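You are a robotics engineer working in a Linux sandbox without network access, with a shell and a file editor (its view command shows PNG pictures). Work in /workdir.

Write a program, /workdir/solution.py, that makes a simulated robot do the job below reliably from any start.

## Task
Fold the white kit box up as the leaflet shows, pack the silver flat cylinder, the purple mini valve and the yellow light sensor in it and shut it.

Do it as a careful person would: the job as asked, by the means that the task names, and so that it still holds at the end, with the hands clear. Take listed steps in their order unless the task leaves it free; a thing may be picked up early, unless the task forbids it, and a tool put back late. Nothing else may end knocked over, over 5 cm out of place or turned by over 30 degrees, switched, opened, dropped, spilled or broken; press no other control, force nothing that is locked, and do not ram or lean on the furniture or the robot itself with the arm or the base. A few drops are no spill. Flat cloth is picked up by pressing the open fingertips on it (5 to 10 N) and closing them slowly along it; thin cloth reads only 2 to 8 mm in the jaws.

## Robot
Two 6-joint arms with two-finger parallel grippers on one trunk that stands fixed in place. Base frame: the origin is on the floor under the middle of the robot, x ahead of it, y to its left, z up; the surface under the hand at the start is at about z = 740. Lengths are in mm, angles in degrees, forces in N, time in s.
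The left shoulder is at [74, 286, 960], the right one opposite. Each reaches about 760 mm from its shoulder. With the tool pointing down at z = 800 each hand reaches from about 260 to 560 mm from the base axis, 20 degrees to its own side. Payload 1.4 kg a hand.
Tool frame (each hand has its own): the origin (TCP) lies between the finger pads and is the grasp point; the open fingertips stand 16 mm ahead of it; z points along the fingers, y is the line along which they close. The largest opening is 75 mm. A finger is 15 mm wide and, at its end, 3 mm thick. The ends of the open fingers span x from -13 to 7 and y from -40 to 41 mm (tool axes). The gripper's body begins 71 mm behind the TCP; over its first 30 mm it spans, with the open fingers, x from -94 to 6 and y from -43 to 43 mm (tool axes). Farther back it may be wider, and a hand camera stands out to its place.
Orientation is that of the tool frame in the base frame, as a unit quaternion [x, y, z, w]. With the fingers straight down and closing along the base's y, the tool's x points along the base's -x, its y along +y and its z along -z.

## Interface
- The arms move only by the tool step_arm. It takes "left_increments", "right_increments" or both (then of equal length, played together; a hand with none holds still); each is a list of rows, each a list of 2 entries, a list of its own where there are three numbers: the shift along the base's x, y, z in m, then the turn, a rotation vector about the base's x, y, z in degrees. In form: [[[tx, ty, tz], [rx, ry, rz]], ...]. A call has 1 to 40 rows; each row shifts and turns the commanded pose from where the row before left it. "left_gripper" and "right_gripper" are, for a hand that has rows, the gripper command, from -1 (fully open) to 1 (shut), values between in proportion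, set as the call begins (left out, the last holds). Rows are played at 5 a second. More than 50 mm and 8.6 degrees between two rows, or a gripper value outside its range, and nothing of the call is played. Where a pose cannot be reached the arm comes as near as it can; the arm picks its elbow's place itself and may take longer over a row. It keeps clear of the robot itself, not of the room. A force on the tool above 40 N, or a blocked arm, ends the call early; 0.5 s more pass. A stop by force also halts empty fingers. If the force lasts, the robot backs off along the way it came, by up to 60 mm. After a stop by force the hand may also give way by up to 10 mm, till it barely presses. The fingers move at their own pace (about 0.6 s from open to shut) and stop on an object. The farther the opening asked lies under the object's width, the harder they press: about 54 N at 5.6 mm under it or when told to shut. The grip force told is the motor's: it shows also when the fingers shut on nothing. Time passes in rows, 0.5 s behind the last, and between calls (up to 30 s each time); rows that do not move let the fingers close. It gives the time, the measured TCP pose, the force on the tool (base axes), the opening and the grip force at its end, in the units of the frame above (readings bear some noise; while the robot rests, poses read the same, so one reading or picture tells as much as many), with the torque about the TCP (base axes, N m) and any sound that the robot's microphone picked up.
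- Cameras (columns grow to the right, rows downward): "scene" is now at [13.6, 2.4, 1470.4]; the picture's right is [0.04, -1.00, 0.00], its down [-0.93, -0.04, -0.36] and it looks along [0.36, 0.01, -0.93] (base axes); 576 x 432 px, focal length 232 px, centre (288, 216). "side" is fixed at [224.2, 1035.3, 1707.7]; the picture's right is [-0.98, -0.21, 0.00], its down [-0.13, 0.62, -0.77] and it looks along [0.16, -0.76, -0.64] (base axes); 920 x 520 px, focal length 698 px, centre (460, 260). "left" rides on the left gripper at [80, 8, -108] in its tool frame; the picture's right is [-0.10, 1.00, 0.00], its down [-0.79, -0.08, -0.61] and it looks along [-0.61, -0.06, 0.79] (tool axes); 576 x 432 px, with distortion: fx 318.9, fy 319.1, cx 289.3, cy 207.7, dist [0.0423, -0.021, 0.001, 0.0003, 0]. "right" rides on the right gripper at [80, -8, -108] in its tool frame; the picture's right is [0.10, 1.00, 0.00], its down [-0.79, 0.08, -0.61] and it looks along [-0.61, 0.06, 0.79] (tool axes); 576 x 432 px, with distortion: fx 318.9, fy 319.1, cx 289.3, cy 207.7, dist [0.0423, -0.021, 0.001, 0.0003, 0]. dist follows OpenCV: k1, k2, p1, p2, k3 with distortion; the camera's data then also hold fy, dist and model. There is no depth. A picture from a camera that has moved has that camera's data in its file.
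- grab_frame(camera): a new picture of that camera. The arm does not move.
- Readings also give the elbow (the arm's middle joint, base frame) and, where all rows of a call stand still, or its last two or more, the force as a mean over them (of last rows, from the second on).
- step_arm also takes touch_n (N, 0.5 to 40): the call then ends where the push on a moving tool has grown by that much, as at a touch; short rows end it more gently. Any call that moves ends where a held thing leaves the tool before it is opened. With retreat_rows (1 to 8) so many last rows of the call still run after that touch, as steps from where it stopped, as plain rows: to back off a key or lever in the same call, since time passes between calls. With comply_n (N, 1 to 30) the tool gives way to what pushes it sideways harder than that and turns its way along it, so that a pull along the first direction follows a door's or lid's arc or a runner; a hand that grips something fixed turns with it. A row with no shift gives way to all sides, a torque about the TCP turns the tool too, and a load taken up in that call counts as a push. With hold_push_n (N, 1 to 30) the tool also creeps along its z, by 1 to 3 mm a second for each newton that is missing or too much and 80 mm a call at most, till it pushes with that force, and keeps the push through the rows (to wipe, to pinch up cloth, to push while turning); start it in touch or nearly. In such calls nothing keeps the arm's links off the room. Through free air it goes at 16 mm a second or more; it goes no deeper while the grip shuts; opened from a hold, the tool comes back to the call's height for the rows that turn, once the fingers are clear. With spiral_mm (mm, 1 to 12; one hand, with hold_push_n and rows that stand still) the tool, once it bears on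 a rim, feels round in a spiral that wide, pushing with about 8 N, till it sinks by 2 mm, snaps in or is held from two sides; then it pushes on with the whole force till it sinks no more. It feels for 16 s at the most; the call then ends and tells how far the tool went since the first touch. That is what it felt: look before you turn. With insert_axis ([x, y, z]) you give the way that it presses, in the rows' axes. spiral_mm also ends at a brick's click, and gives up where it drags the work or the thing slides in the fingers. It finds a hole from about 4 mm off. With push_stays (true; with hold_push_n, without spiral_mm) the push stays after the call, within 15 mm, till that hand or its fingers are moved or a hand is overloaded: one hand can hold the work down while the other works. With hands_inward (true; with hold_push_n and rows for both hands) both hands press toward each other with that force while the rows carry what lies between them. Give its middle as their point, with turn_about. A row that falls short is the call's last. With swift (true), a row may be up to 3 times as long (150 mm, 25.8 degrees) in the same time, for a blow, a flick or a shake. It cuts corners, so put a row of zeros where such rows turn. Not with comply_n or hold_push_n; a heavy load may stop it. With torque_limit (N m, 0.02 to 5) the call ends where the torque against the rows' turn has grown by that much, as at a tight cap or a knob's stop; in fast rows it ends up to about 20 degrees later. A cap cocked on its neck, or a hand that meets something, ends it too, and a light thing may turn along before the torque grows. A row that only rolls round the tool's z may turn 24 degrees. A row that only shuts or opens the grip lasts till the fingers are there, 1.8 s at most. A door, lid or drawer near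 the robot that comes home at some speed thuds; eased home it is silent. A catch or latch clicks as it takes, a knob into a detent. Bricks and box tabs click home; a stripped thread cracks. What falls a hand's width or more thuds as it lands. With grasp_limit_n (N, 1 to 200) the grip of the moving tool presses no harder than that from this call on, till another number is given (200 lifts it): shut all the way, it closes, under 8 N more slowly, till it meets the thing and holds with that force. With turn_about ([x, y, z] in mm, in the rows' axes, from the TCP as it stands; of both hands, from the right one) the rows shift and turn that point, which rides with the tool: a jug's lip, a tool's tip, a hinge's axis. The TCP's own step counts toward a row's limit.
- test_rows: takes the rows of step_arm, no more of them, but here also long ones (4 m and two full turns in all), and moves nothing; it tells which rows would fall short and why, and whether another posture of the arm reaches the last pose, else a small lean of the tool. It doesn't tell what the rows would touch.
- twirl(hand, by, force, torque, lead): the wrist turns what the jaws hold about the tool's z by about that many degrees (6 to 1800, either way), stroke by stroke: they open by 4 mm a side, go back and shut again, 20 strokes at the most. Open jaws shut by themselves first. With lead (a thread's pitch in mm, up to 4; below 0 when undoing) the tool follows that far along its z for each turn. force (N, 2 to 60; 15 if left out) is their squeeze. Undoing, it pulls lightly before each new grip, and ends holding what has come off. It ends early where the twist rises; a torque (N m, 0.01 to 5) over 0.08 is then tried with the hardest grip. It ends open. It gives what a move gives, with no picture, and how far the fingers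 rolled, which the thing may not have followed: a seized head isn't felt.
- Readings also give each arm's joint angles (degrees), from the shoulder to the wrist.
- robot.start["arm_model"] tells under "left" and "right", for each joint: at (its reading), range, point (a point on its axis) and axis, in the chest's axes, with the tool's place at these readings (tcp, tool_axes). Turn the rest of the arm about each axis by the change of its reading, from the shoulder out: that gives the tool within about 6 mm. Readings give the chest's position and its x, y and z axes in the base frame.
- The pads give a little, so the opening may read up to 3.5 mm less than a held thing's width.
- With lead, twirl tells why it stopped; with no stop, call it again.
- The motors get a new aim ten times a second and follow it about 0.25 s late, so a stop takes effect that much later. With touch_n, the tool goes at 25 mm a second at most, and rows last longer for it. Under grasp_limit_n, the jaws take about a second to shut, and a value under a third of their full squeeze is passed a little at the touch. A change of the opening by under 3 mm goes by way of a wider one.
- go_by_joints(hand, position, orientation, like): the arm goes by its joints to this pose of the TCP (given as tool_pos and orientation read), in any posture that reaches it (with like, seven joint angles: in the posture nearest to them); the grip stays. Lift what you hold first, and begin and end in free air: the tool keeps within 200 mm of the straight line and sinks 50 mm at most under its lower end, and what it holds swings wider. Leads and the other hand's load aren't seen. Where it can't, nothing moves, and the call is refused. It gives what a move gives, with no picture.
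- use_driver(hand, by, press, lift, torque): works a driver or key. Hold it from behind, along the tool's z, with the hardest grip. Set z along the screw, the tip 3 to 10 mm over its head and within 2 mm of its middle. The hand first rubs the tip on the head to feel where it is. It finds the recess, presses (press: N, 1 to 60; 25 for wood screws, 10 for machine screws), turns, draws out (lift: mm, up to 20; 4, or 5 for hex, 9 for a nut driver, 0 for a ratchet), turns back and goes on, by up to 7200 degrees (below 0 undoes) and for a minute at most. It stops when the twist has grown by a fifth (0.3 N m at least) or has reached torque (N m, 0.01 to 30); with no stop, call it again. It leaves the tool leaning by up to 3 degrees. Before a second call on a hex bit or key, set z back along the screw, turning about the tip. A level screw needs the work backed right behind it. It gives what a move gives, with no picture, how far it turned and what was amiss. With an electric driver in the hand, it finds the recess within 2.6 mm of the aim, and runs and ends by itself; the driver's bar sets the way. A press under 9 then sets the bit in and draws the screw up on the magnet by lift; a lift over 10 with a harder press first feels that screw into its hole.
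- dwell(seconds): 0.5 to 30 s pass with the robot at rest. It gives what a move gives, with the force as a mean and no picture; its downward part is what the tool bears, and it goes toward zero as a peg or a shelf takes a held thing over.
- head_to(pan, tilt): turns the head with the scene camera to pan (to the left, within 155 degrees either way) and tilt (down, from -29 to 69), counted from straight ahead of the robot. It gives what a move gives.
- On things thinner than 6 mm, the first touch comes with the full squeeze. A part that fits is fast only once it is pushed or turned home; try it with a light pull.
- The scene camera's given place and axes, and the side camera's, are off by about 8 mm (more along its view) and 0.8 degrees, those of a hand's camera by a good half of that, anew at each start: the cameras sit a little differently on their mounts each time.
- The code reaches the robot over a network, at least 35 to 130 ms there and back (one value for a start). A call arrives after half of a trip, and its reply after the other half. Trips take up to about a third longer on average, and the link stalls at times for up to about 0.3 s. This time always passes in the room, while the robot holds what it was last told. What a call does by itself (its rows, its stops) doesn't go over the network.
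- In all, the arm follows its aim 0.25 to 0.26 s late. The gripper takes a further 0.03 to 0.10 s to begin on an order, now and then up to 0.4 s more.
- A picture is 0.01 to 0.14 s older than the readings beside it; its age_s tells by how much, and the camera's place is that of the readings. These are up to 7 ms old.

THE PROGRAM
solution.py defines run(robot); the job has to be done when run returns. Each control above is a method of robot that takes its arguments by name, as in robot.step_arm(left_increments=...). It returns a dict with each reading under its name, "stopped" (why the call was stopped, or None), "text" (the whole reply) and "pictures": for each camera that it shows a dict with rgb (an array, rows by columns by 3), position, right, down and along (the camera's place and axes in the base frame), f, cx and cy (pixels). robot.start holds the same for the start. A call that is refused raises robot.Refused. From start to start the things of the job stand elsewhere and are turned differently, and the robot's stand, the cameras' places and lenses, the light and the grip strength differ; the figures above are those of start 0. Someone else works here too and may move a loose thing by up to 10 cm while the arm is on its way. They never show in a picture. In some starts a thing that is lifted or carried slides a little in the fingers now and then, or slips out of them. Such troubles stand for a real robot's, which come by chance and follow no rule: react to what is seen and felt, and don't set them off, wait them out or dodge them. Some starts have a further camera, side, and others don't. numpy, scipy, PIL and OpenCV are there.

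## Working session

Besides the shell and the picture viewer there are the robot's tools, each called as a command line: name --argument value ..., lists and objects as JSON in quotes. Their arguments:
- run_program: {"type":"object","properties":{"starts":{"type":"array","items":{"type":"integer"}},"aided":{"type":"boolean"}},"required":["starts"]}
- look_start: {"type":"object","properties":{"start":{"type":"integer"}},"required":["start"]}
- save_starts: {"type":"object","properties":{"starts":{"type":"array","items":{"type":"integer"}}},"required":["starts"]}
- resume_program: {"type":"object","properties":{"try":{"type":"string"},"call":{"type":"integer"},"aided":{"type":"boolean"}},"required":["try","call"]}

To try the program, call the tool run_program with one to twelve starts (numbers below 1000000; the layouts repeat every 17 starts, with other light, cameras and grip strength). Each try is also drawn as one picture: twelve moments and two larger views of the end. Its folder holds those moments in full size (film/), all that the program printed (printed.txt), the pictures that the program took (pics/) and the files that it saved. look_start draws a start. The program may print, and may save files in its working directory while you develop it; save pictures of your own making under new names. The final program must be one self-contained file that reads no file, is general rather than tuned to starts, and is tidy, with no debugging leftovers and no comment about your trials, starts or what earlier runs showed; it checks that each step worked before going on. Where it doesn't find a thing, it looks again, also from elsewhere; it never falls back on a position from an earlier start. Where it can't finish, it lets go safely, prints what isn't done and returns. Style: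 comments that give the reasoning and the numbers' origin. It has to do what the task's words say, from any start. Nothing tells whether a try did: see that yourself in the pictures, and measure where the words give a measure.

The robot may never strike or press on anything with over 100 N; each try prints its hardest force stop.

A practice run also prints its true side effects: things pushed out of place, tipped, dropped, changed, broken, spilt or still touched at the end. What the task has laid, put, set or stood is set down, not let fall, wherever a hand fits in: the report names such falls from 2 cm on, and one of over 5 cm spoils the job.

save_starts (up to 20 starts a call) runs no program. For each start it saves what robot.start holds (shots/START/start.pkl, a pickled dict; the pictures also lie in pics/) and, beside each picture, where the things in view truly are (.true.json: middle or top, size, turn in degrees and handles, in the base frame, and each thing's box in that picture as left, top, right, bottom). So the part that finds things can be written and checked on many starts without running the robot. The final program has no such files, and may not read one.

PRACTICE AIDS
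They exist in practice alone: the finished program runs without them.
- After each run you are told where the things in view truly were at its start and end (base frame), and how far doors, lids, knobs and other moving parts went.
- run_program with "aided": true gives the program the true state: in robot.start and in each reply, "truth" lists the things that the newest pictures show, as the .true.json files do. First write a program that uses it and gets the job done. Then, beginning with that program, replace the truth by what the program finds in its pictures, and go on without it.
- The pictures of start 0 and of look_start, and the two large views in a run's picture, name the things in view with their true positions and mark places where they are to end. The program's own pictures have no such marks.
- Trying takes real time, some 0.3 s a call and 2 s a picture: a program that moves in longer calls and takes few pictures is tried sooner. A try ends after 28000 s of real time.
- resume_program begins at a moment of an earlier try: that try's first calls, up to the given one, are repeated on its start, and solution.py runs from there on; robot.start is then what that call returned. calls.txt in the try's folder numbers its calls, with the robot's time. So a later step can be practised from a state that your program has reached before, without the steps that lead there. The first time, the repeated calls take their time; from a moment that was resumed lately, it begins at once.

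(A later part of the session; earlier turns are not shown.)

run_program --starts '[87,88,89,90,91,92,93,94,95,96,97,98]' --aided true

```text
start 87: the program ran to its end; ended at 1267 s after 500 calls; force stops 0; side effects: none; picture: runs/070_start87/film.png
truly, at the start (base frame, mm): white kit box middle [390.0, -73.0, 741.0], turned -13.0 degrees; silver flat cylinder middle [456.0, 459.0, 749.0], turned -155.0 degrees; white kit box inside top [390.0, -72.0, 743.0], turned -13.0 degrees; purple mini valve middle [542.0, -310.0, 749.0], turned 167.0 degrees; yellow light sensor middle [410.0, -438.0, 749.0], turned -159.0 degrees; white kit box wall top middle [359.0, -203.0, 741.0], turned to -0.0 degrees (shut 90.0, open 0.0); white kit box inner wall middle [353.0, -229.0, 741.0], turned to 0.0 degrees (shut 90.0, open 0.0); white kit box front wall middle [366.0, -176.0, 741.0], turned to -0.0 degrees (shut 90.0, open 0.0); white kit box left front ear middle [253.0, -152.0, 741.0], turned to -0.0 degrees (shut 90.0, open 0.0); white kit box left back ear middle [301.0, 55.0, 741.0], turned to 0.0 degrees (shut 90.0, open 0.0); white kit box right front ear middle [478.0, -204.0, 741.0], turned to -0.0 degrees (shut 90.0, open 0.0); white kit box left side middle [277.0, -47.0, 741.0], turned to 0.0 degrees (shut 90.0, open 0.0); white kit box left lid wing middle [335.0, 154.0, 741.0], turned to 0.0 degrees (shut 90.0, open 0.0); white kit box back wall middle [414.0, 30.0, 741.0], turned to -0.0 degrees (shut 90.0, open 0.0); white kit box right side middle [502.0, -100.0, 741.0], turned to 0.0 degrees (shut 90.0, open 0.0); white kit box lid middle [437.0, 127.0, 741.0], turned to 0.0 degrees (shut 90.0, open 0.0)
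truly, at the end (base frame, mm): white kit box middle [408.0, -105.0, 741.0], turned 16.0 degrees; silver flat cylinder middle [403.0, -85.0, 752.0], turned 106.0 degrees; white kit box inside top [408.0, -103.0, 743.0], turned 16.0 degrees; purple mini valve middle [448.0, -92.0, 752.0], turned -73.0 degrees; yellow light sensor middle [366.0, -122.0, 752.0], turned -75.0 degrees
truly, parts that move: white kit box wall top turns from 90 (shut) to 0 (open) degrees: -0 at the start, -0.1 to 97.9 on the way, 84 at the end; white kit box inner wall turns from 90 (shut) to 0 (open) degrees: 0 at the start, -0.1 to 108.4 on the way, 95.1 at the end; white kit box front wall turns from 90 (shut) to 0 (open) degrees: -0 at the start, -0 to 90.6 on the way, 89.4 at the end; white kit box left front ear turns from 90 (shut) to 0 (open) degrees: -0 at the start, -26.1 to 155 on the way, 89.6 at the end; white kit box left back ear turns from 90 (shut) to 0 (open) degrees: 0 at the start, -26.1 to 154.6 on the way, 89.8 at the end; white kit box right front ear turns from 90 (shut) to 0 (open) degrees: -0 at the start, -16.2 to 154.3 on the way, 89.6 at the end; white kit box left side turns from 90 (shut) to 0 (open) degrees: 0 at the start, 0 to 145.5 on the way, 89.5 at the end; white kit box left lid wing turns from 90 (shut) to 0 (open) degrees: 0 at the start, 0 to 151.7 on the way, 90.7 at the end

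start 88: the program ran to its end; ended at 1323 s after 533 calls; force stops 0; side effects: none; picture: runs/070_start88/film.png
truly, at the start (base frame, mm): white kit box middle [457.0, -3.0, 741.0], turned -20.0 degrees; silver flat cylinder middle [665.0, 311.0, 749.0], turned 170.0 degrees; white kit box inside top [458.0, -2.0, 743.0], turned -20.0 degrees; purple mini valve middle [536.0, -342.0, 749.0], turned -178.0 degrees; yellow light sensor middle [480.0, -275.0, 749.0], turned -21.0 degrees; white kit box inner wall middle [402.0, -154.0, 741.0], turned to 0.0 degrees (shut 90.0, open 0.0); white kit box wall top middle [412.0, -128.0, 741.0], turned to -0.0 degrees (shut 90.0, open 0.0); white kit box front wall middle [421.0, -103.0, 741.0], turned to -0.0 degrees (shut 90.0, open 0.0); white kit box left front ear middle [312.0, -64.0, 741.0], turned to -0.0 degrees (shut 90.0, open 0.0); white kit box left side middle [349.0, 37.0, 741.0], turned to 0.0 degrees (shut 90.0, open 0.0); white kit box left back ear middle [385.0, 135.0, 741.0], turned to 0.0 degrees (shut 90.0, open 0.0); white kit box right front ear middle [529.0, -144.0, 741.0], turned to -0.0 degrees (shut 90.0, open 0.0); white kit box left lid wing middle [430.0, 230.0, 741.0], turned to 0.0 degrees (shut 90.0, open 0.0); white kit box back wall middle [494.0, 96.0, 741.0], turned to -0.0 degrees (shut 90.0, open 0.0); white kit box right side middle [566.0, -43.0, 741.0], turned to 0.0 degrees (shut 90.0, open 0.0); white kit box lid middle [528.0, 190.0, 741.0], turned to 0.0 degrees (shut 90.0, open 0.0)
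truly, at the end (base frame, mm): white kit box middle [408.0, -102.0, 741.0], turned 16.0 degrees; silver flat cylinder middle [408.0, -92.0, 752.0], turned 107.0 degrees; white kit box inside top [407.0, -100.0, 743.0], turned 16.0 degrees; purple mini valve middle [450.0, -94.0, 752.0], turned -73.0 degrees; yellow light sensor middle [361.0, -106.0, 752.0], turned 106.0 degrees
truly, parts that move: white kit box inner wall turns from 90 (shut) to 0 (open) degrees: 0 at the start, -0.1 to 110 on the way, 95 at the end; white kit box wall top turns from 90 (shut) to 0 (open) degrees: -0 at the start, -0.1 to 98.2 on the way, 84.1 at the end; white kit box front wall turns from 90 (shut) to 0 (open) degrees: -0 at the start, -0.1 to 90.7 on the way, 89.4 at the end; white kit box left front ear turns from 90 (shut) to 0 (open) degrees: -0 at the start, -27.9 to 155.3 on the way, 89.6 at the end; white kit box left side turns from 90 (shut) to 0 (open) degrees: 0 at the start, -0.4 to 146.2 on the way, 89.7 at the end; white kit box left back ear turns from 90 (shut) to 0 (open) degrees: 0 at the start, -27.9 to 155.7 on the way, 89.7 at the end; white kit box right front ear turns from 90 (shut) to 0 (open) degrees: -0 at the start, -14.8 to 154.4 on the way, 89.6 at the end; white kit box left lid wing turns from 90 (shut) to 0 (open) degrees: 0 at the start, 0 to 150.7 on the way, 89 at the end

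start 89: the program ran to its end; ended at 1335 s after 539 calls; force stops 0; side effects: none; picture: runs/070_start89/film.png
truly, at the start (base frame, mm): white kit box middle [324.0, -35.0, 741.0], turned -157.0 degrees; silver flat cylinder middle [293.0, 281.0, 749.0], turned -16.0 degrees; white kit box inside top [325.0, -37.0, 743.0], turned -157.0 degrees; purple mini valve middle [448.0, -438.0, 749.0], turned -86.0 degrees; yellow light sensor middle [474.0, -546.0, 749.0], turned -90.0 degrees; white kit box front wall middle [283.0, 62.0, 741.0], turned to -0.0 degrees (shut 90.0, open 0.0); white kit box wall top middle [272.0, 87.0, 741.0], turned to -0.0 degrees (shut 90.0, open 0.0); white kit box inner wall middle [261.0, 112.0, 741.0], turned to 0.0 degrees (shut 90.0, open 0.0); white kit box right front ear middle [176.0, 18.0, 741.0], turned to -0.0 degrees (shut 90.0, open 0.0); white kit box right side middle [218.0, -81.0, 741.0], turned to 0.0 degrees (shut 90.0, open 0.0); white kit box left front ear middle [388.0, 109.0, 741.0], turned to -0.0 degrees (shut 90.0, open 0.0); white kit box left side middle [431.0, 11.0, 741.0], turned to 0.0 degrees (shut 90.0, open 0.0); white kit box back wall middle [366.0, -132.0, 741.0], turned to -0.0 degrees (shut 90.0, open 0.0); white kit box right back ear middle [260.0, -178.0, 741.0], turned to 0.0 degrees (shut 90.0, open 0.0); white kit box left back ear middle [472.0, -86.0, 741.0], turned to 0.0 degrees (shut 90.0, open 0.0); white kit box lid middle [406.0, -225.0, 741.0], turned to 0.0 degrees (shut 90.0, open 0.0)
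truly, at the end (base frame, mm): white kit box middle [409.0, 96.0, 741.0], turned 163.0 degrees; silver flat cylinder middle [456.0, 86.0, 752.0], turned -102.0 degrees; white kit box inside top [409.0, 95.0, 743.0], turned 163.0 degrees; purple mini valve middle [367.0, 110.0, 752.0], turned 74.0 degrees; yellow light sensor middle [412.0, 101.0, 752.0], turned 73.0 degrees
truly, parts that move: white kit box front wall turns from 90 (shut) to 0 (open) degrees: -0 at the start, -0.1 to 90.7 on the way, 89.5 at the end; white kit box wall top turns from 90 (shut) to 0 (open) degrees: -0 at the start, -0.1 to 98.3 on the way, 81.3 at the end; white kit box inner wall turns from 90 (shut) to 0 (open) degrees: 0 at the start, 0 to 108.5 on the way, 97.7 at the end; white kit box right front ear turns from 90 (shut) to 0 (open) degrees: -0 at the start, -27.9 to 154.7 on the way, 89.6 at the end; white kit box right side turns from 90 (shut) to 0 (open) degrees: 0 at the start, 0 to 146.3 on the way, 89.7 at the end; white kit box left front ear turns from 90 (shut) to 0 (open) degrees: -0 at the start, -14.4 to 154.9 on the way, 89.6 at the end; white kit box left side turns from 90 (shut) to 0 (open) degrees: 0 at the start, 0 to 141.4 on the way, 89.6 at the end; white kit box back wall turns from 90 (shut) to 0 (open) degrees: -0 at the start, -0.5 to 90.6 on the way, 87.7 at the end

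start 90: the program ran to its end; ended at 1356 s after 539 calls; force stops 0; side effects: none; picture: runs/070_start90/film.png
truly, at the start (base frame, mm): white kit box middle [493.0, -190.0, 741.0], turned -17.0 degrees; silver flat cylinder middle [338.0, 274.0, 749.0], turned -35.0 degrees; white kit box inside top [493.0, -188.0, 743.0], turned -17.0 degrees; purple mini valve middle [569.0, -447.0, 749.0], turned -62.0 degrees; yellow light sensor middle [373.0, -406.0, 749.0], turned -100.0 degrees; white kit box left front ear middle [351.0, -260.0, 741.0], turned to -0.0 degrees (shut 90.0, open 0.0); white kit box left back ear middle [412.0, -56.0, 741.0], turned to 0.0 degrees (shut 90.0, open 0.0); white kit box left side middle [382.0, -157.0, 741.0], turned to 0.0 degrees (shut 90.0, open 0.0); white kit box left lid wing middle [452.0, 41.0, 741.0], turned to 0.0 degrees (shut 90.0, open 0.0); white kit box wall top middle [455.0, -318.0, 741.0], turned to -0.0 degrees (shut 90.0, open 0.0); white kit box inner wall middle [447.0, -343.0, 741.0], turned to 0.0 degrees (shut 90.0, open 0.0); white kit box front wall middle [463.0, -291.0, 741.0], turned to -0.0 degrees (shut 90.0, open 0.0); white kit box back wall middle [523.0, -89.0, 741.0], turned to -0.0 degrees (shut 90.0, open 0.0); white kit box lid middle [552.0, 8.0, 741.0], turned to 0.0 degrees (shut 90.0, open 0.0); white kit box right front ear middle [573.0, -326.0, 741.0], turned to -0.0 degrees (shut 90.0, open 0.0); white kit box lid flap middle [579.0, 100.0, 741.0], turned to 0.0 degrees (shut 90.0, open 0.0)
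truly, at the end (base frame, mm): white kit box middle [411.0, -101.0, 741.0], turned 17.0 degrees; silver flat cylinder middle [417.0, -111.0, 752.0], turned -72.0 degrees; white kit box inside top [411.0, -99.0, 743.0], turned 17.0 degrees; purple mini valve middle [450.0, -90.0, 752.0], turned 109.0 degrees; yellow light sensor middle [370.0, -121.0, 752.0], turned -72.0 degrees
truly, parts that move: white kit box left front ear turns from 90 (shut) to 0 (open) degrees: -0 at the start, -27.9 to 156.2 on the way, 89.6 at the end; white kit box left back ear turns from 90 (shut) to 0 (open) degrees: 0 at the start, -27.9 to 155 on the way, 89.7 at the end; white kit box left side turns from 90 (shut) to 0 (open) degrees: 0 at the start, 0 to 146.6 on the way, 89.7 at the end; white kit box left lid wing turns from 90 (shut) to 0 (open) degrees: 0 at the start, 0 to 150.7 on the way, 89 at the end; white kit box wall top turns from 90 (shut) to 0 (open) degrees: -0 at the start, -0.2 to 98.6 on the way, 81.9 at the end; white kit box inner wall turns from 90 (shut) to 0 (open) degrees: 0 at the start, 0 to 108.5 on the way, 97.2 at the end; white kit box front wall turns from 90 (shut) to 0 (open) degrees: -0 at the start, -0.1 to 90.8 on the way, 89.5 at the end; white kit box back wall turns from 90 (shut) to 0 (open) degrees: -0 at the start, -0.6 to 90.6 on the way, 87.5 at the end

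start 91: the program ran to its end; ended at 1457 s after 588 calls; force stops 0; side effects: none; picture: runs/070_start91/film.png
truly, at the start (base frame, mm): white kit box middle [300.0, -13.0, 741.0], turned -24.0 degrees; silver flat cylinder middle [227.0, 378.0, 749.0], turned -116.0 degrees; white kit box inside top [301.0, -11.0, 743.0], turned -24.0 degrees; purple mini valve middle [503.0, -236.0, 749.0], turned -118.0 degrees; yellow light sensor middle [327.0, -366.0, 749.0], turned 58.0 degrees; white kit box back wall middle [343.0, 84.0, 741.0], turned to -0.0 degrees (shut 90.0, open 0.0); white kit box left back ear middle [238.0, 130.0, 741.0], turned to 0.0 degrees (shut 90.0, open 0.0); white kit box lid middle [384.0, 175.0, 741.0], turned to 0.0 degrees (shut 90.0, open 0.0); white kit box left lid wing middle [289.0, 221.0, 741.0], turned to 0.0 degrees (shut 90.0, open 0.0); white kit box left side middle [195.0, 34.0, 741.0], turned to 0.0 degrees (shut 90.0, open 0.0); white kit box right front ear middle [362.0, -158.0, 741.0], turned to -0.0 degrees (shut 90.0, open 0.0); white kit box right back ear middle [449.0, 36.0, 741.0], turned to 0.0 degrees (shut 90.0, open 0.0); white kit box right lid wing middle [482.0, 135.0, 741.0], turned to 0.0 degrees (shut 90.0, open 0.0); white kit box lid flap middle [424.0, 263.0, 741.0], turned to 0.0 degrees (shut 90.0, open 0.0); white kit box inner wall middle [235.0, -159.0, 741.0], turned to 0.0 degrees (shut 90.0, open 0.0); white kit box wall top middle [246.0, -135.0, 741.0], turned to -0.0 degrees (shut 90.0, open 0.0)
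truly, at the end (base frame, mm): white kit box middle [412.0, -117.0, 741.0], turned 17.0 degrees; silver flat cylinder middle [408.0, -110.0, 752.0], turned 107.0 degrees; white kit box inside top [412.0, -115.0, 743.0], turned 17.0 degrees; purple mini valve middle [449.0, -104.0, 752.0], turned -73.0 degrees
truly, parts that move: white kit box back wall turns from 90 (shut) to 0 (open) degrees: -0 at the start, -0.5 to 90.5 on the way, 87.5 at the end; white kit box left back ear turns from 90 (shut) to 0 (open) degrees: 0 at the start, -41.4 to 155 on the way, 89.7 at the end; white kit box lid turns from 90 (shut) to 0 (open) degrees: 0 at the start, -1.6 to 95 on the way, 94.9 at the end; white kit box left lid wing turns from 90 (shut) to 0 (open) degrees: 0 at the start, 0 to 150.7 on the way, 89.8 at the end; white kit box left side turns from 90 (shut) to 0 (open) degrees: 0 at the start, 0 to 149.8 on the way, 89.7 at the end; white kit box right front ear turns from 90 (shut) to 0 (open) degrees: -0 at the start, -14.8 to 154.2 on the way, 89.6 at the end; white kit box right back ear turns from 90 (shut) to 0 (open) degrees: 0 at the start, -14.8 to 154.8 on the way, 89.7 at the end; white kit box right lid wing turns from 90 (shut) to 0 (open) degrees: 0 at the start, -0.1 to 151.5 on the way, 90.3 at the end

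start 92: the program ran to its end; ended at 1371 s after 555 calls; force stops 0; side effects: none; picture: runs/070_start92/film.png
truly, at the start (base frame, mm): white kit box middle [324.0, -52.0, 741.0], turned 33.0 degrees; silver flat cylinder middle [463.0, 328.0, 749.0], turned -22.0 degrees; white kit box inside top [323.0, -51.0, 743.0], turned 33.0 degrees; purple mini valve middle [412.0, -339.0, 749.0], turned 96.0 degrees; yellow light sensor middle [331.0, -421.0, 749.0], turned 110.0 degrees; white kit box back wall middle [267.0, 37.0, 741.0], turned to -0.0 degrees (shut 90.0, open 0.0); white kit box left front ear middle [285.0, -205.0, 741.0], turned to -0.0 degrees (shut 90.0, open 0.0); white kit box inner wall middle [411.0, -187.0, 741.0], turned to -0.0 degrees (shut 90.0, open 0.0); white kit box wall top middle [396.0, -164.0, 741.0], turned to -0.0 degrees (shut 90.0, open 0.0); white kit box lid middle [213.0, 121.0, 741.0], turned to -0.0 degrees (shut 90.0, open 0.0); white kit box front wall middle [381.0, -141.0, 741.0], turned to -0.0 degrees (shut 90.0, open 0.0); white kit box right back ear middle [365.0, 99.0, 741.0], turned to 0.0 degrees (shut 90.0, open 0.0); white kit box left back ear middle [170.0, -26.0, 741.0], turned to 0.0 degrees (shut 90.0, open 0.0); white kit box right lid wing middle [300.0, 181.0, 741.0], turned to 0.0 degrees (shut 90.0, open 0.0); white kit box left lid wing middle [122.0, 67.0, 741.0], turned to 0.0 degrees (shut 90.0, open 0.0); white kit box right side middle [422.0, 10.0, 741.0], turned to 0.0 degrees (shut 90.0, open 0.0)
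truly, at the end (base frame, mm): white kit box middle [405.0, -100.0, 741.0], turned 16.0 degrees; silver flat cylinder middle [404.0, -95.0, 752.0], turned -71.0 degrees; white kit box inside top [405.0, -98.0, 743.0], turned 16.0 degrees; purple mini valve middle [443.0, -86.0, 752.0], turned 106.0 degrees; yellow light sensor middle [366.0, -132.0, 752.0], turned -73.0 degrees
truly, parts that move: white kit box back wall turns from 90 (shut) to 0 (open) degrees: -0 at the start, -0.9 to 90.6 on the way, 87.5 at the end; white kit box left front ear turns from 90 (shut) to 0 (open) degrees: -0 at the start, -31.9 to 154.9 on the way, 89.6 at the end; white kit box inner wall turns from 90 (shut) to 0 (open) degrees: -0 at the start, -0.2 to 109.7 on the way, 97.7 at the end; white kit box wall top turns from 90 (shut) to 0 (open) degrees: -0 at the start, -0.4 to 97.8 on the way, 81.4 at the end; white kit box lid turns from 90 (shut) to 0 (open) degrees: -0 at the start, -1.6 to 95 on the way, 94.9 at the end; white kit box front wall turns from 90 (shut) to 0 (open) degrees: -0 at the start, -0 to 90.6 on the way, 89.5 at the end; white kit box right back ear turns from 90 (shut) to 0 (open) degrees: 0 at the start, -19 to 154.9 on the way, 89.7 at the end; white kit box left back ear turns from 90 (shut) to 0 (open) degrees: 0 at the start, -31.9 to 155.4 on the way, 89.7 at the end

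start 93: the program ran to its end; ended at 1334 s after 528 calls; force stops 0; side effects: none; picture: runs/070_start93/film.png
truly, at the start (base frame, mm): white kit box middle [514.0, 21.0, 741.0], turned 19.0 degrees; silver flat cylinder middle [426.0, 498.0, 749.0], turned 175.0 degrees; white kit box inside top [513.0, 23.0, 743.0], turned 19.0 degrees; purple mini valve middle [614.0, -292.0, 749.0], turned 3.0 degrees; yellow light sensor middle [417.0, -302.0, 749.0], turned 24.0 degrees; white kit box left back ear middle [370.0, 83.0, 741.0], turned to 0.0 degrees (shut 90.0, open 0.0); white kit box left lid wing middle [346.0, 185.0, 741.0], turned to 0.0 degrees (shut 90.0, open 0.0); white kit box left side middle [404.0, -17.0, 741.0], turned to 0.0 degrees (shut 90.0, open 0.0); white kit box back wall middle [479.0, 121.0, 741.0], turned to -0.0 degrees (shut 90.0, open 0.0); white kit box lid middle [446.0, 216.0, 741.0], turned to 0.0 degrees (shut 90.0, open 0.0); white kit box left front ear middle [439.0, -118.0, 741.0], turned to -0.0 degrees (shut 90.0, open 0.0); white kit box lid flap middle [415.0, 307.0, 741.0], turned to 0.0 degrees (shut 90.0, open 0.0); white kit box right lid wing middle [545.0, 254.0, 741.0], turned to 0.0 degrees (shut 90.0, open 0.0); white kit box right back ear middle [588.0, 158.0, 741.0], turned to 0.0 degrees (shut 90.0, open 0.0); white kit box front wall middle [548.0, -79.0, 741.0], turned to -0.0 degrees (shut 90.0, open 0.0); white kit box wall top middle [557.0, -105.0, 741.0], turned to -0.0 degrees (shut 90.0, open 0.0)
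truly, at the end (base frame, mm): white kit box middle [415.0, -103.0, 741.0], turned 16.0 degrees; silver flat cylinder middle [414.0, -94.0, 752.0], turned 106.0 degrees; white kit box inside top [414.0, -101.0, 743.0], turned 16.0 degrees; purple mini valve middle [456.0, -91.0, 752.0], turned 107.0 degrees; yellow light sensor middle [367.0, -105.0, 752.0], turned 106.0 degrees
truly, parts that move: white kit box left back ear turns from 90 (shut) to 0 (open) degrees: 0 at the start, -23.4 to 155.3 on the way, 89.7 at the end; white kit box left lid wing turns from 90 (shut) to 0 (open) degrees: 0 at the start, 0 to 151.4 on the way, 90 at the end; white kit box left side turns from 90 (shut) to 0 (open) degrees: 0 at the start, 0 to 144.5 on the way, 89.7 at the end; white kit box back wall turns from 90 (shut) to 0 (open) degrees: -0 at the start, -0.5 to 90.6 on the way, 87.6 at the end; white kit box lid turns from 90 (shut) to 0 (open) degrees: 0 at the start, -1.3 to 95 on the way, 94.9 at the end; white kit box left front ear turns from 90 (shut) to 0 (open) degrees: -0 at the start, -23.4 to 155.5 on the way, 89.6 at the end; white kit box lid flap turns from 90 (shut) to 0 (open) degrees: 0 at the start, -51.2 to 109.8 on the way, 84.8 at the end; white kit box right lid wing turns from 90 (shut) to 0 (open) degrees: 0 at the start, -0.7 to 151.3 on the way, 90 at the end

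start 94: the program ran to its end; ended at 1345 s after 561 calls; force stops 0; side effects: none; picture: runs/070_start94/film.png
truly, at the start (base frame, mm): white kit box middle [349.0, -75.0, 741.0], turned 2.0 degrees; silver flat cylinder middle [301.0, 320.0, 749.0], turned -109.0 degrees; white kit box inside top [349.0, -74.0, 743.0], turned 2.0 degrees; purple mini valve middle [376.0, -560.0, 749.0], turned -61.0 degrees; yellow light sensor middle [538.0, -286.0, 749.0], turned 55.0 degrees; white kit box left back ear middle [230.0, 26.0, 741.0], turned to 0.0 degrees (shut 90.0, open 0.0); white kit box back wall middle [346.0, 30.0, 741.0], turned to -0.0 degrees (shut 90.0, open 0.0); white kit box left side middle [233.0, -79.0, 741.0], turned to 0.0 degrees (shut 90.0, open 0.0); white kit box left lid wing middle [237.0, 131.0, 741.0], turned to 0.0 degrees (shut 90.0, open 0.0); white kit box lid middle [343.0, 131.0, 741.0], turned to 0.0 degrees (shut 90.0, open 0.0); white kit box inner wall middle [354.0, -235.0, 741.0], turned to 0.0 degrees (shut 90.0, open 0.0); white kit box wall top middle [353.0, -209.0, 741.0], turned to -0.0 degrees (shut 90.0, open 0.0); white kit box front wall middle [352.0, -181.0, 741.0], turned to -0.0 degrees (shut 90.0, open 0.0); white kit box left front ear middle [237.0, -186.0, 741.0], turned to -0.0 degrees (shut 90.0, open 0.0); white kit box right back ear middle [461.0, 33.0, 741.0], turned to 0.0 degrees (shut 90.0, open 0.0); white kit box right lid wing middle [448.0, 137.0, 741.0], turned to 0.0 degrees (shut 90.0, open 0.0)
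truly, at the end (base frame, mm): white kit box middle [414.0, -99.0, 741.0], turned 17.0 degrees; silver flat cylinder middle [360.0, -92.0, 752.0], turned 106.0 degrees; white kit box inside top [414.0, -98.0, 743.0], turned 17.0 degrees; purple mini valve middle [458.0, -102.0, 752.0], turned 107.0 degrees; yellow light sensor middle [409.0, -92.0, 752.0], turned 107.0 degrees
truly, parts that move: white kit box left back ear turns from 90 (shut) to 0 (open) degrees: 0 at the start, -24.5 to 155.3 on the way, 89.7 at the end; white kit box back wall turns from 90 (shut) to 0 (open) degrees: -0 at the start, -1 to 90.6 on the way, 87.5 at the end; white kit box left side turns from 90 (shut) to 0 (open) degrees: 0 at the start, 0 to 144.9 on the way, 89.7 at the end; white kit box left lid wing turns from 90 (shut) to 0 (open) degrees: 0 at the start, 0 to 151.6 on the way, 90.5 at the end; white kit box lid turns from 90 (shut) to 0 (open) degrees: 0 at the start, -2 to 94.9 on the way, 94.9 at the end; white kit box inner wall turns from 90 (shut) to 0 (open) degrees: 0 at the start, 0 to 108.5 on the way, 97.3 at the end; white kit box wall top turns from 90 (shut) to 0 (open) degrees: -0 at the start, -0.1 to 98.3 on the way, 82.8 at the end; white kit box front wall turns from 90 (shut) to 0 (open) degrees: -0 at the start, -0 to 90.7 on the way, 89.5 at the end

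start 95: the program ran to its end; ended at 1259 s after 505 calls; force stops 0; side effects: none; picture: runs/070_start95/film.png
truly, at the start (base frame, mm): white kit box middle [361.0, -88.0, 741.0], turned 20.0 degrees; silver flat cylinder middle [465.0, 328.0, 749.0], turned -55.0 degrees; white kit box inside top [360.0, -86.0, 743.0], turned 20.0 degrees; purple mini valve middle [432.0, -361.0, 749.0], turned -96.0 degrees; yellow light sensor middle [320.0, -408.0, 749.0], turned 22.0 degrees; white kit box back wall middle [324.0, 12.0, 741.0], turned to -0.0 degrees (shut 90.0, open 0.0); white kit box lid middle [290.0, 106.0, 741.0], turned to 0.0 degrees (shut 90.0, open 0.0); white kit box left lid wing middle [190.0, 73.0, 741.0], turned to 0.0 degrees (shut 90.0, open 0.0); white kit box left back ear middle [216.0, -28.0, 741.0], turned to 0.0 degrees (shut 90.0, open 0.0); white kit box inner wall middle [416.0, -238.0, 741.0], turned to 0.0 degrees (shut 90.0, open 0.0); white kit box wall top middle [406.0, -213.0, 741.0], turned to -0.0 degrees (shut 90.0, open 0.0); white kit box left front ear middle [289.0, -228.0, 741.0], turned to -0.0 degrees (shut 90.0, open 0.0); white kit box front wall middle [397.0, -187.0, 741.0], turned to -0.0 degrees (shut 90.0, open 0.0); white kit box right lid wing middle [388.0, 145.0, 741.0], turned to 0.0 degrees (shut 90.0, open 0.0); white kit box lid flap middle [257.0, 196.0, 741.0], turned to 0.0 degrees (shut 90.0, open 0.0); white kit box right back ear middle [433.0, 51.0, 741.0], turned to 0.0 degrees (shut 90.0, open 0.0)
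truly, at the end (base frame, mm): white kit box middle [409.0, -102.0, 741.0], turned 16.0 degrees; silver flat cylinder middle [414.0, -105.0, 752.0], turned -72.0 degrees; white kit box inside top [409.0, -101.0, 743.0], turned 16.0 degrees; purple mini valve middle [451.0, -89.0, 752.0], turned -73.0 degrees; yellow light sensor middle [368.0, -122.0, 752.0], turned 107.0 degrees
truly, parts that move: white kit box back wall turns from 90 (shut) to 0 (open) degrees: -0 at the start, -0.9 to 90.6 on the way, 90.1 at the end; white kit box lid turns from 90 (shut) to 0 (open) degrees: 0 at the start, -1.7 to 92.5 on the way, 92.5 at the end; white kit box left lid wing turns from 90 (shut) to 0 (open) degrees: 0 at the start, 0 to 150.5 on the way, 89.8 at the end; white kit box left back ear turns from 90 (shut) to 0 (open) degrees: 0 at the start, -27.9 to 154.9 on the way, 89.6 at the end; white kit box inner wall turns from 90 (shut) to 0 (open) degrees: 0 at the start, -0.1 to 110.3 on the way, 98.8 at the end; white kit box wall top turns from 90 (shut) to 0 (open) degrees: -0 at the start, -0.1 to 97.8 on the way, 80.2 at the end; white kit box left front ear turns from 90 (shut) to 0 (open) degrees: -0 at the start, -27.9 to 155.2 on the way, 89.6 at the end; white kit box front wall turns from 90 (shut) to 0 (open) degrees: -0 at the start, -0.1 to 90.6 on the way, 89.5 at the end

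start 96: the program ran to its end; ended at 1452 s after 580 calls; force stops 0; side effects: none; picture: runs/070_start96/film.png
truly, at the start (base frame, mm): white kit box middle [479.0, -99.0, 741.0], turned -136.0 degrees; silver flat cylinder middle [380.0, 427.0, 749.0], turned -16.0 degrees; white kit box inside top [480.0, -100.0, 743.0], turned -136.0 degrees; purple mini valve middle [409.0, -312.0, 749.0], turned -151.0 degrees; yellow light sensor middle [374.0, -413.0, 749.0], turned 142.0 degrees; white kit box inner wall middle [367.0, 16.0, 741.0], turned to 0.0 degrees (shut 90.0, open 0.0); white kit box wall top middle [386.0, -4.0, 741.0], turned to -0.0 degrees (shut 90.0, open 0.0); white kit box right front ear middle [321.0, -103.0, 741.0], turned to -0.0 degrees (shut 90.0, open 0.0); white kit box front wall middle [405.0, -23.0, 741.0], turned to -0.0 degrees (shut 90.0, open 0.0); white kit box right side middle [396.0, -180.0, 741.0], turned to 0.0 degrees (shut 90.0, open 0.0); white kit box right back ear middle [470.0, -255.0, 741.0], turned to 0.0 degrees (shut 90.0, open 0.0); white kit box left front ear middle [486.0, 59.0, 741.0], turned to -0.0 degrees (shut 90.0, open 0.0); white kit box back wall middle [553.0, -174.0, 741.0], turned to -0.0 degrees (shut 90.0, open 0.0); white kit box right lid wing middle [550.0, -322.0, 741.0], turned to 0.0 degrees (shut 90.0, open 0.0); white kit box left side middle [561.0, -18.0, 741.0], turned to 0.0 degrees (shut 90.0, open 0.0); white kit box lid middle [623.0, -246.0, 741.0], turned to 0.0 degrees (shut 90.0, open 0.0)
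truly, at the end (base frame, mm): white kit box middle [411.0, 108.0, 741.0], turned 165.0 degrees; silver flat cylinder middle [454.0, 101.0, 752.0], turned -102.0 degrees; white kit box inside top [410.0, 106.0, 743.0], turned 165.0 degrees; purple mini valve middle [407.0, 93.0, 752.0], turned -105.0 degrees; yellow light sensor middle [363.0, 101.0, 752.0], turned -105.0 degrees
truly, parts that move: white kit box inner wall turns from 90 (shut) to 0 (open) degrees: 0 at the start, 0 to 109.9 on the way, 97.9 at the end; white kit box wall top turns from 90 (shut) to 0 (open) degrees: -0 at the start, -0.2 to 98.4 on the way, 81.2 at the end; white kit box right front ear turns from 90 (shut) to 0 (open) degrees: -0 at the start, -28.7 to 155.7 on the way, 89.6 at the end; white kit box front wall turns from 90 (shut) to 0 (open) degrees: -0 at the start, -0.1 to 90.7 on the way, 89.5 at the end; white kit box right side turns from 90 (shut) to 0 (open) degrees: 0 at the start, -0.6 to 146.9 on the way, 89.5 at the end; white kit box right back ear turns from 90 (shut) to 0 (open) degrees: 0 at the start, -28.7 to 155.1 on the way, 89.7 at the end; white kit box left front ear turns from 90 (shut) to 0 (open) degrees: -0 at the start, -20.1 to 154 on the way, 89.6 at the end; white kit box back wall turns from 90 (shut) to 0 (open) degrees: -0 at the start, -0.6 to 90.6 on the way, 89.7 at the end

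start 97: the program ran to its end; ended at 1414 s after 579 calls; force stops 0; side effects: none; picture: runs/070_start97/film.png
truly, at the start (base frame, mm): white kit box middle [368.0, -83.0, 741.0], turned 25.0 degrees; silver flat cylinder middle [475.0, 228.0, 749.0], turned 171.0 degrees; white kit box inside top [367.0, -82.0, 743.0], turned 25.0 degrees; purple mini valve middle [423.0, -385.0, 749.0], turned 94.0 degrees; yellow light sensor middle [324.0, -333.0, 749.0], turned 62.0 degrees; white kit box lid middle [280.0, 103.0, 741.0], turned to -0.0 degrees (shut 90.0, open 0.0); white kit box back wall middle [323.0, 12.0, 741.0], turned to -0.0 degrees (shut 90.0, open 0.0); white kit box left lid wing middle [183.0, 61.0, 741.0], turned to 0.0 degrees (shut 90.0, open 0.0); white kit box left back ear middle [219.0, -37.0, 741.0], turned to 0.0 degrees (shut 90.0, open 0.0); white kit box left front ear middle [309.0, -230.0, 741.0], turned to -0.0 degrees (shut 90.0, open 0.0); white kit box right lid wing middle [374.0, 151.0, 741.0], turned to 0.0 degrees (shut 90.0, open 0.0); white kit box lid flap middle [239.0, 190.0, 741.0], turned to 0.0 degrees (shut 90.0, open 0.0); white kit box right back ear middle [428.0, 61.0, 741.0], turned to 0.0 degrees (shut 90.0, open 0.0); white kit box left side middle [263.0, -133.0, 741.0], turned to 0.0 degrees (shut 90.0, open 0.0); white kit box wall top middle [425.0, -204.0, 741.0], turned to -0.0 degrees (shut 90.0, open 0.0); white kit box front wall middle [413.0, -179.0, 741.0], turned to -0.0 degrees (shut 90.0, open 0.0)
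truly, at the end (base frame, mm): white kit box middle [416.0, -113.0, 741.0], turned 16.0 degrees; silver flat cylinder middle [410.0, -91.0, 752.0], turned 110.0 degrees; white kit box inside top [415.0, -111.0, 743.0], turned 16.0 degrees; purple mini valve middle [456.0, -101.0, 752.0], turned 106.0 degrees; yellow light sensor middle [375.0, -132.0, 752.0], turned 106.0 degrees
truly, parts that move: white kit box lid turns from 90 (shut) to 0 (open) degrees: -0 at the start, -1.5 to 95 on the way, 94.9 at the end; white kit box back wall turns from 90 (shut) to 0 (open) degrees: -0 at the start, -0.8 to 90.6 on the way, 87.5 at the end; white kit box left lid wing turns from 90 (shut) to 0 (open) degrees: 0 at the start, 0 to 150.6 on the way, 89.3 at the end; white kit box left back ear turns from 90 (shut) to 0 (open) degrees: 0 at the start, -41.5 to 155 on the way, 89.4 at the end; white kit box left front ear turns from 90 (shut) to 0 (open) degrees: -0 at the start, -41.5 to 155.3 on the way, 89.6 at the end; white kit box right lid wing turns from 90 (shut) to 0 (open) degrees: 0 at the start, 0 to 150.9 on the way, 89.3 at the end; white kit box lid flap turns from 90 (shut) to 0 (open) degrees: 0 at the start, -50.3 to 108.6 on the way, 84.8 at the end; white kit box right back ear turns from 90 (shut) to 0 (open) degrees: 0 at the start, -13.3 to 154.7 on the way, 89.7 at the end

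start 98: the program ran to its end; ended at 1431 s after 585 calls; force stops 0; side effects: none; picture: runs/070_start98/film.png
truly, at the start (base frame, mm): white kit box middle [363.0, -124.0, 741.0], turned -13.0 degrees; silver flat cylinder middle [399.0, 359.0, 749.0], turned 74.0 degrees; white kit box inside top [363.0, -122.0, 743.0], turned -13.0 degrees; purple mini valve middle [303.0, -345.0, 749.0], turned -53.0 degrees; yellow light sensor middle [538.0, -354.0, 749.0], turned 138.0 degrees; white kit box wall top middle [333.0, -254.0, 741.0], turned to -0.0 degrees (shut 90.0, open 0.0); white kit box front wall middle [339.0, -227.0, 741.0], turned to -0.0 degrees (shut 90.0, open 0.0); white kit box left back ear middle [274.0, 5.0, 741.0], turned to 0.0 degrees (shut 90.0, open 0.0); white kit box inner wall middle [327.0, -280.0, 741.0], turned to 0.0 degrees (shut 90.0, open 0.0); white kit box left lid wing middle [308.0, 104.0, 741.0], turned to 0.0 degrees (shut 90.0, open 0.0); white kit box left front ear middle [226.0, -202.0, 741.0], turned to -0.0 degrees (shut 90.0, open 0.0); white kit box back wall middle [387.0, -21.0, 741.0], turned to -0.0 degrees (shut 90.0, open 0.0); white kit box right front ear middle [451.0, -255.0, 741.0], turned to -0.0 degrees (shut 90.0, open 0.0); white kit box lid middle [410.0, 77.0, 741.0], turned to 0.0 degrees (shut 90.0, open 0.0); white kit box left side middle [250.0, -98.0, 741.0], turned to 0.0 degrees (shut 90.0, open 0.0); white kit box right side middle [476.0, -150.0, 741.0], turned to 0.0 degrees (shut 90.0, open 0.0)
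truly, at the end (base frame, mm): white kit box middle [415.0, -110.0, 741.0], turned 17.0 degrees; silver flat cylinder middle [412.0, -104.0, 752.0], turned -70.0 degrees; white kit box inside top [414.0, -108.0, 743.0], turned 17.0 degrees; purple mini valve middle [454.0, -95.0, 752.0], turned 107.0 degrees; yellow light sensor middle [375.0, -145.0, 752.0], turned -73.0 degrees
truly, parts that move: white kit box wall top turns from 90 (shut) to 0 (open) degrees: -0 at the start, -1.4 to 98.5 on the way, 83.2 at the end; white kit box front wall turns from 90 (shut) to 0 (open) degrees: -0 at the start, -0.1 to 90.7 on the way, 89.4 at the end; white kit box left back ear turns from 90 (shut) to 0 (open) degrees: 0 at the start, -29.2 to 155.4 on the way, 89.6 at the end; white kit box inner wall turns from 90 (shut) to 0 (open) degrees: 0 at the start, -1 to 109.7 on the way, 95.9 at the end; white kit box left lid wing turns from 90 (shut) to 0 (open) degrees: 0 at the start, 0 to 150.9 on the way, 89.9 at the end; white kit box left front ear turns from 90 (shut) to 0 (open) degrees: -0 at the start, -29.2 to 155.3 on the way, 89.6 at the end; white kit box back wall turns from 90 (shut) to 0 (open) degrees: -0 at the start, -0.7 to 90.6 on the way, 87.5 at the end; white kit box right front ear turns from 90 (shut) to 0 (open) degrees: -0 at the start, -16.1 to 154.3 on the way, 89.6 at the end
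```

```bash
cd /workdir; for r in runs/070_*; do echo "== $r: $(grep -c '^STEP' $r/log.txt) steps"; grep -h "^FAILED\|anew\|Not done\|Traceback\|NOTE" $r/log.txt | grep -v "heard: .*click" | cut -c1-220; tail -1 $r/log.txt | cut -c1-200; done; cat ends
```

```text
== runs/070_start87: 27 steps
FAILED 2 clear_the_way
END 500 {'box': (408, -105, 16, 1), 'cylinder': (403, -85, 106, 12), 'valve': (448, -92, -73, 12), 'sensor': (366, -122, -75, 12)}
== runs/070_start88: 28 steps
FAILED 2 clear_the_way
FAILED 3 slide
 306 roll_front:1868 r[-12 -85 25] e[-2 0 5] F[0 1 -13] g30 inner=43 front=90 NOTE ['stopped in row 4 (right hand): the held thing left the tool; the commanded pose is now the measured one']
 308 roll_front:1868 r[-12 -85 17] e[-2 0 7] F[1 0 -12] g30 inner=51 NOTE ['stopped in row 5 (right hand): the held thing left the tool; the commanded pose is now the measured one']
END 533 {'box': (408, -102, 16, 1), 'cylinder': (408, -92, 107, 12), 'valve': (450, -94, -73, 12), 'sensor': (361, -106, 106, 12)}
== runs/070_start89: 28 steps
FAILED 2 clear_the_way
FAILED 3 slide
 318 roll_front:1868 r[-10 -85 26] e[0 0 6] F[0 1 -14] g32 inner=42 front_ear+=93 NOTE ['stopped in row 4 (left hand): the held thing left the tool; the commanded pose is now the measured one']
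END 539 {'box': (409, -96, 17, 1), 'cylinder': (456, -86, -78, 12), 'valve': (367, -110, 106, 12), 'sensor': (412, -101, 107, 12)}
== runs/070_start90: 28 steps
FAILED 2 clear_the_way
FAILED 3 slide
 311 roll_front:1868 r[-15 -82 28] e[-5 3 8] F[0 0 -14] g33 inner=36 front_ear+=93 NOTE ['stopped in row 4 (right hand): the held thing left the tool; the commanded pose is now the measured one']
END 539 {'box': (411, -101, 17, 1), 'cylinder': (417, -111, -72, 12), 'valve': (450, -90, 109, 12), 'sensor': (370, -121, -72, 12)}
== runs/070_start91: 31 steps
FAILED 2 clear_the_way
FAILED 3 slide
FAILED 6 loosen_side[-1]
 324 roll_front:1868 r[-12 -84 11] e[-2 1 -9] F[0 0 -5] g30 inner=54 front=90 front_ear+=92 NOTE ['stopped in row 6 (right hand): the held thing left the tool; the commanded pose is now the measured one']
FAILED 19 fold_wing[1]
FAILED 22 pack['silver flat cylinder']
END 588 {'box': (412, -117, 17, 1), 'cylinder': (408, -110, 107, 12), 'valve': (449, -104, -73, 12), 'sensor': (369, -139, -73, 12)}
== runs/070_start92: 29 steps
FAILED 2 clear_the_way
FAILED 3 slide
FAILED 6 loosen_side[-1]
 341 roll_front:1868 r[-11 -83 21] e[-1 2 1] F[0 0 -11] g33 inner=45 front_ear+=92 NOTE ['stopped in row 4 (right hand): the held thing left the tool; the commanded pose is now the measured one']
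END 555 {'box': (405, -100, 16, 1), 'cylinder': (404, -95, -71, 12), 'valve': (443, -86, 106, 12), 'sensor': (366, -132, -73, 12)}
== runs/070_start93: 28 steps
FAILED 2 clear_the_way
FAILED 3 slide
END 528 {'box': (415, -103, 16, 1), 'cylinder': (414, -94, 106, 12), 'valve': (456, -91, 107, 12), 'sensor': (367, -105, 106, 12)}
== runs/070_start94: 29 steps
FAILED 2 clear_the_way
FAILED 2 clear_the_way
FAILED 6 loosen_side[-1]
END 561 {'box': (414, -99, 17, 1), 'cylinder': (360, -92, 106, 12), 'valve': (458, -102, 107, 12), 'sensor': (409, -92, 107, 12)}
== runs/070_start95: 26 steps
 272 roll_front:1868 r[-13 -85 24] e[-3 0 4] F[0 0 -13] g30 inner=47 top=96 front_ear+=91 NOTE ['stopped in row 5 (right hand): the held thing left the tool; the commanded pose is now the measured one']
END 505 {'box': (409, -102, 16, 1), 'cylinder': (414, -105, -72, 12), 'valve': (451, -89, -73, 12), 'sensor': (368, -122, 107, 12)}
== runs/070_start96: 30 steps
Beginning the step anew: the blank has moved.
FAILED 2 clear_the_way
FAILED 3 slide
 324 roll_front:1868 r[-12 -83 22] e[-2 2 2] F[0 0 -11] g33 inner=42 front_ear+=92 NOTE ['stopped in row 4 (left hand): the held thing left the tool; the commanded pose is now the measured one']
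 325 roll_front/giving_way:1867 l[1 56 13] e[2 -7 10] F[2 -2 -28] g0 NOTE ['stopped in row 2 (left hand): the held thing left the tool; the commanded pose is now the measured one']
Beginning the step anew: stopped in row 2 (left hand): the held thing left the tool; the commanded pose is now the measured one.
END 580 {'box': (411, -108, 15, 1), 'cylinder': (454, -101, -78, 12), 'valve': (407, -93, -75, 12), 'sensor': (363, -101, -75, 12)}
== runs/070_start97: 29 steps
FAILED 2 clear_the_way
FAILED 2 clear_the_way
FAILED 6 loosen_side[-1]
END 579 {'box': (416, -113, 16, 1), 'cylinder': (410, -91, 110, 12), 'valve': (456, -101, 106, 12), 'sensor': (375, -132, 106, 12)}
== runs/070_start98: 30 steps
FAILED 2 clear_the_way
FAILED 2 clear_the_way
FAILED 6 loosen_side[-1]
FAILED 14 loosen_front
 358 roll_front:1868 r[-14 -84 9] e[-4 1 -11] F[0 -1 -4] g31 inner=56 top=96 front_ear-=90 front_ear+=90 NOTE ['stopped in row 6 (right hand): the held thing left the tool; the commanded pose is now the measured one']
END 585 {'box': (415, -110, 17, 1), 'cylinder': (412, -104, -70, 12), 'valve': (454, -95, 107, 12), 'sensor': (375, -145, -73, 12)}
#!/bin/bash
# ends RUN: setbacks, failed steps and the last known lid angles
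for d in /workdir/runs/$1*; do echo "$(basename $d): $(grep -h '^FAILED' $d/log.txt | awk '{printf "%s ", $2}') | back $(grep -o ' back=[0-9-]* \| back=[0-9-]*$' $d/log.txt | tail -1) $(grep -o ' lid=[0-9-]* \| lid=[0-9-]*$' $d/log.txt | tail -1) $(grep -o ' flap=[0-9-]* \| flap=[0-9-]*$' $d/log.txt | tail -1) $(grep -h '^Not\|Error' $d/log.txt)"; awk '/^STEP/{s=$2" "$3} /^Beginning/{print "    " s, substr($0,26,90)}' $d/log.txt; done
```

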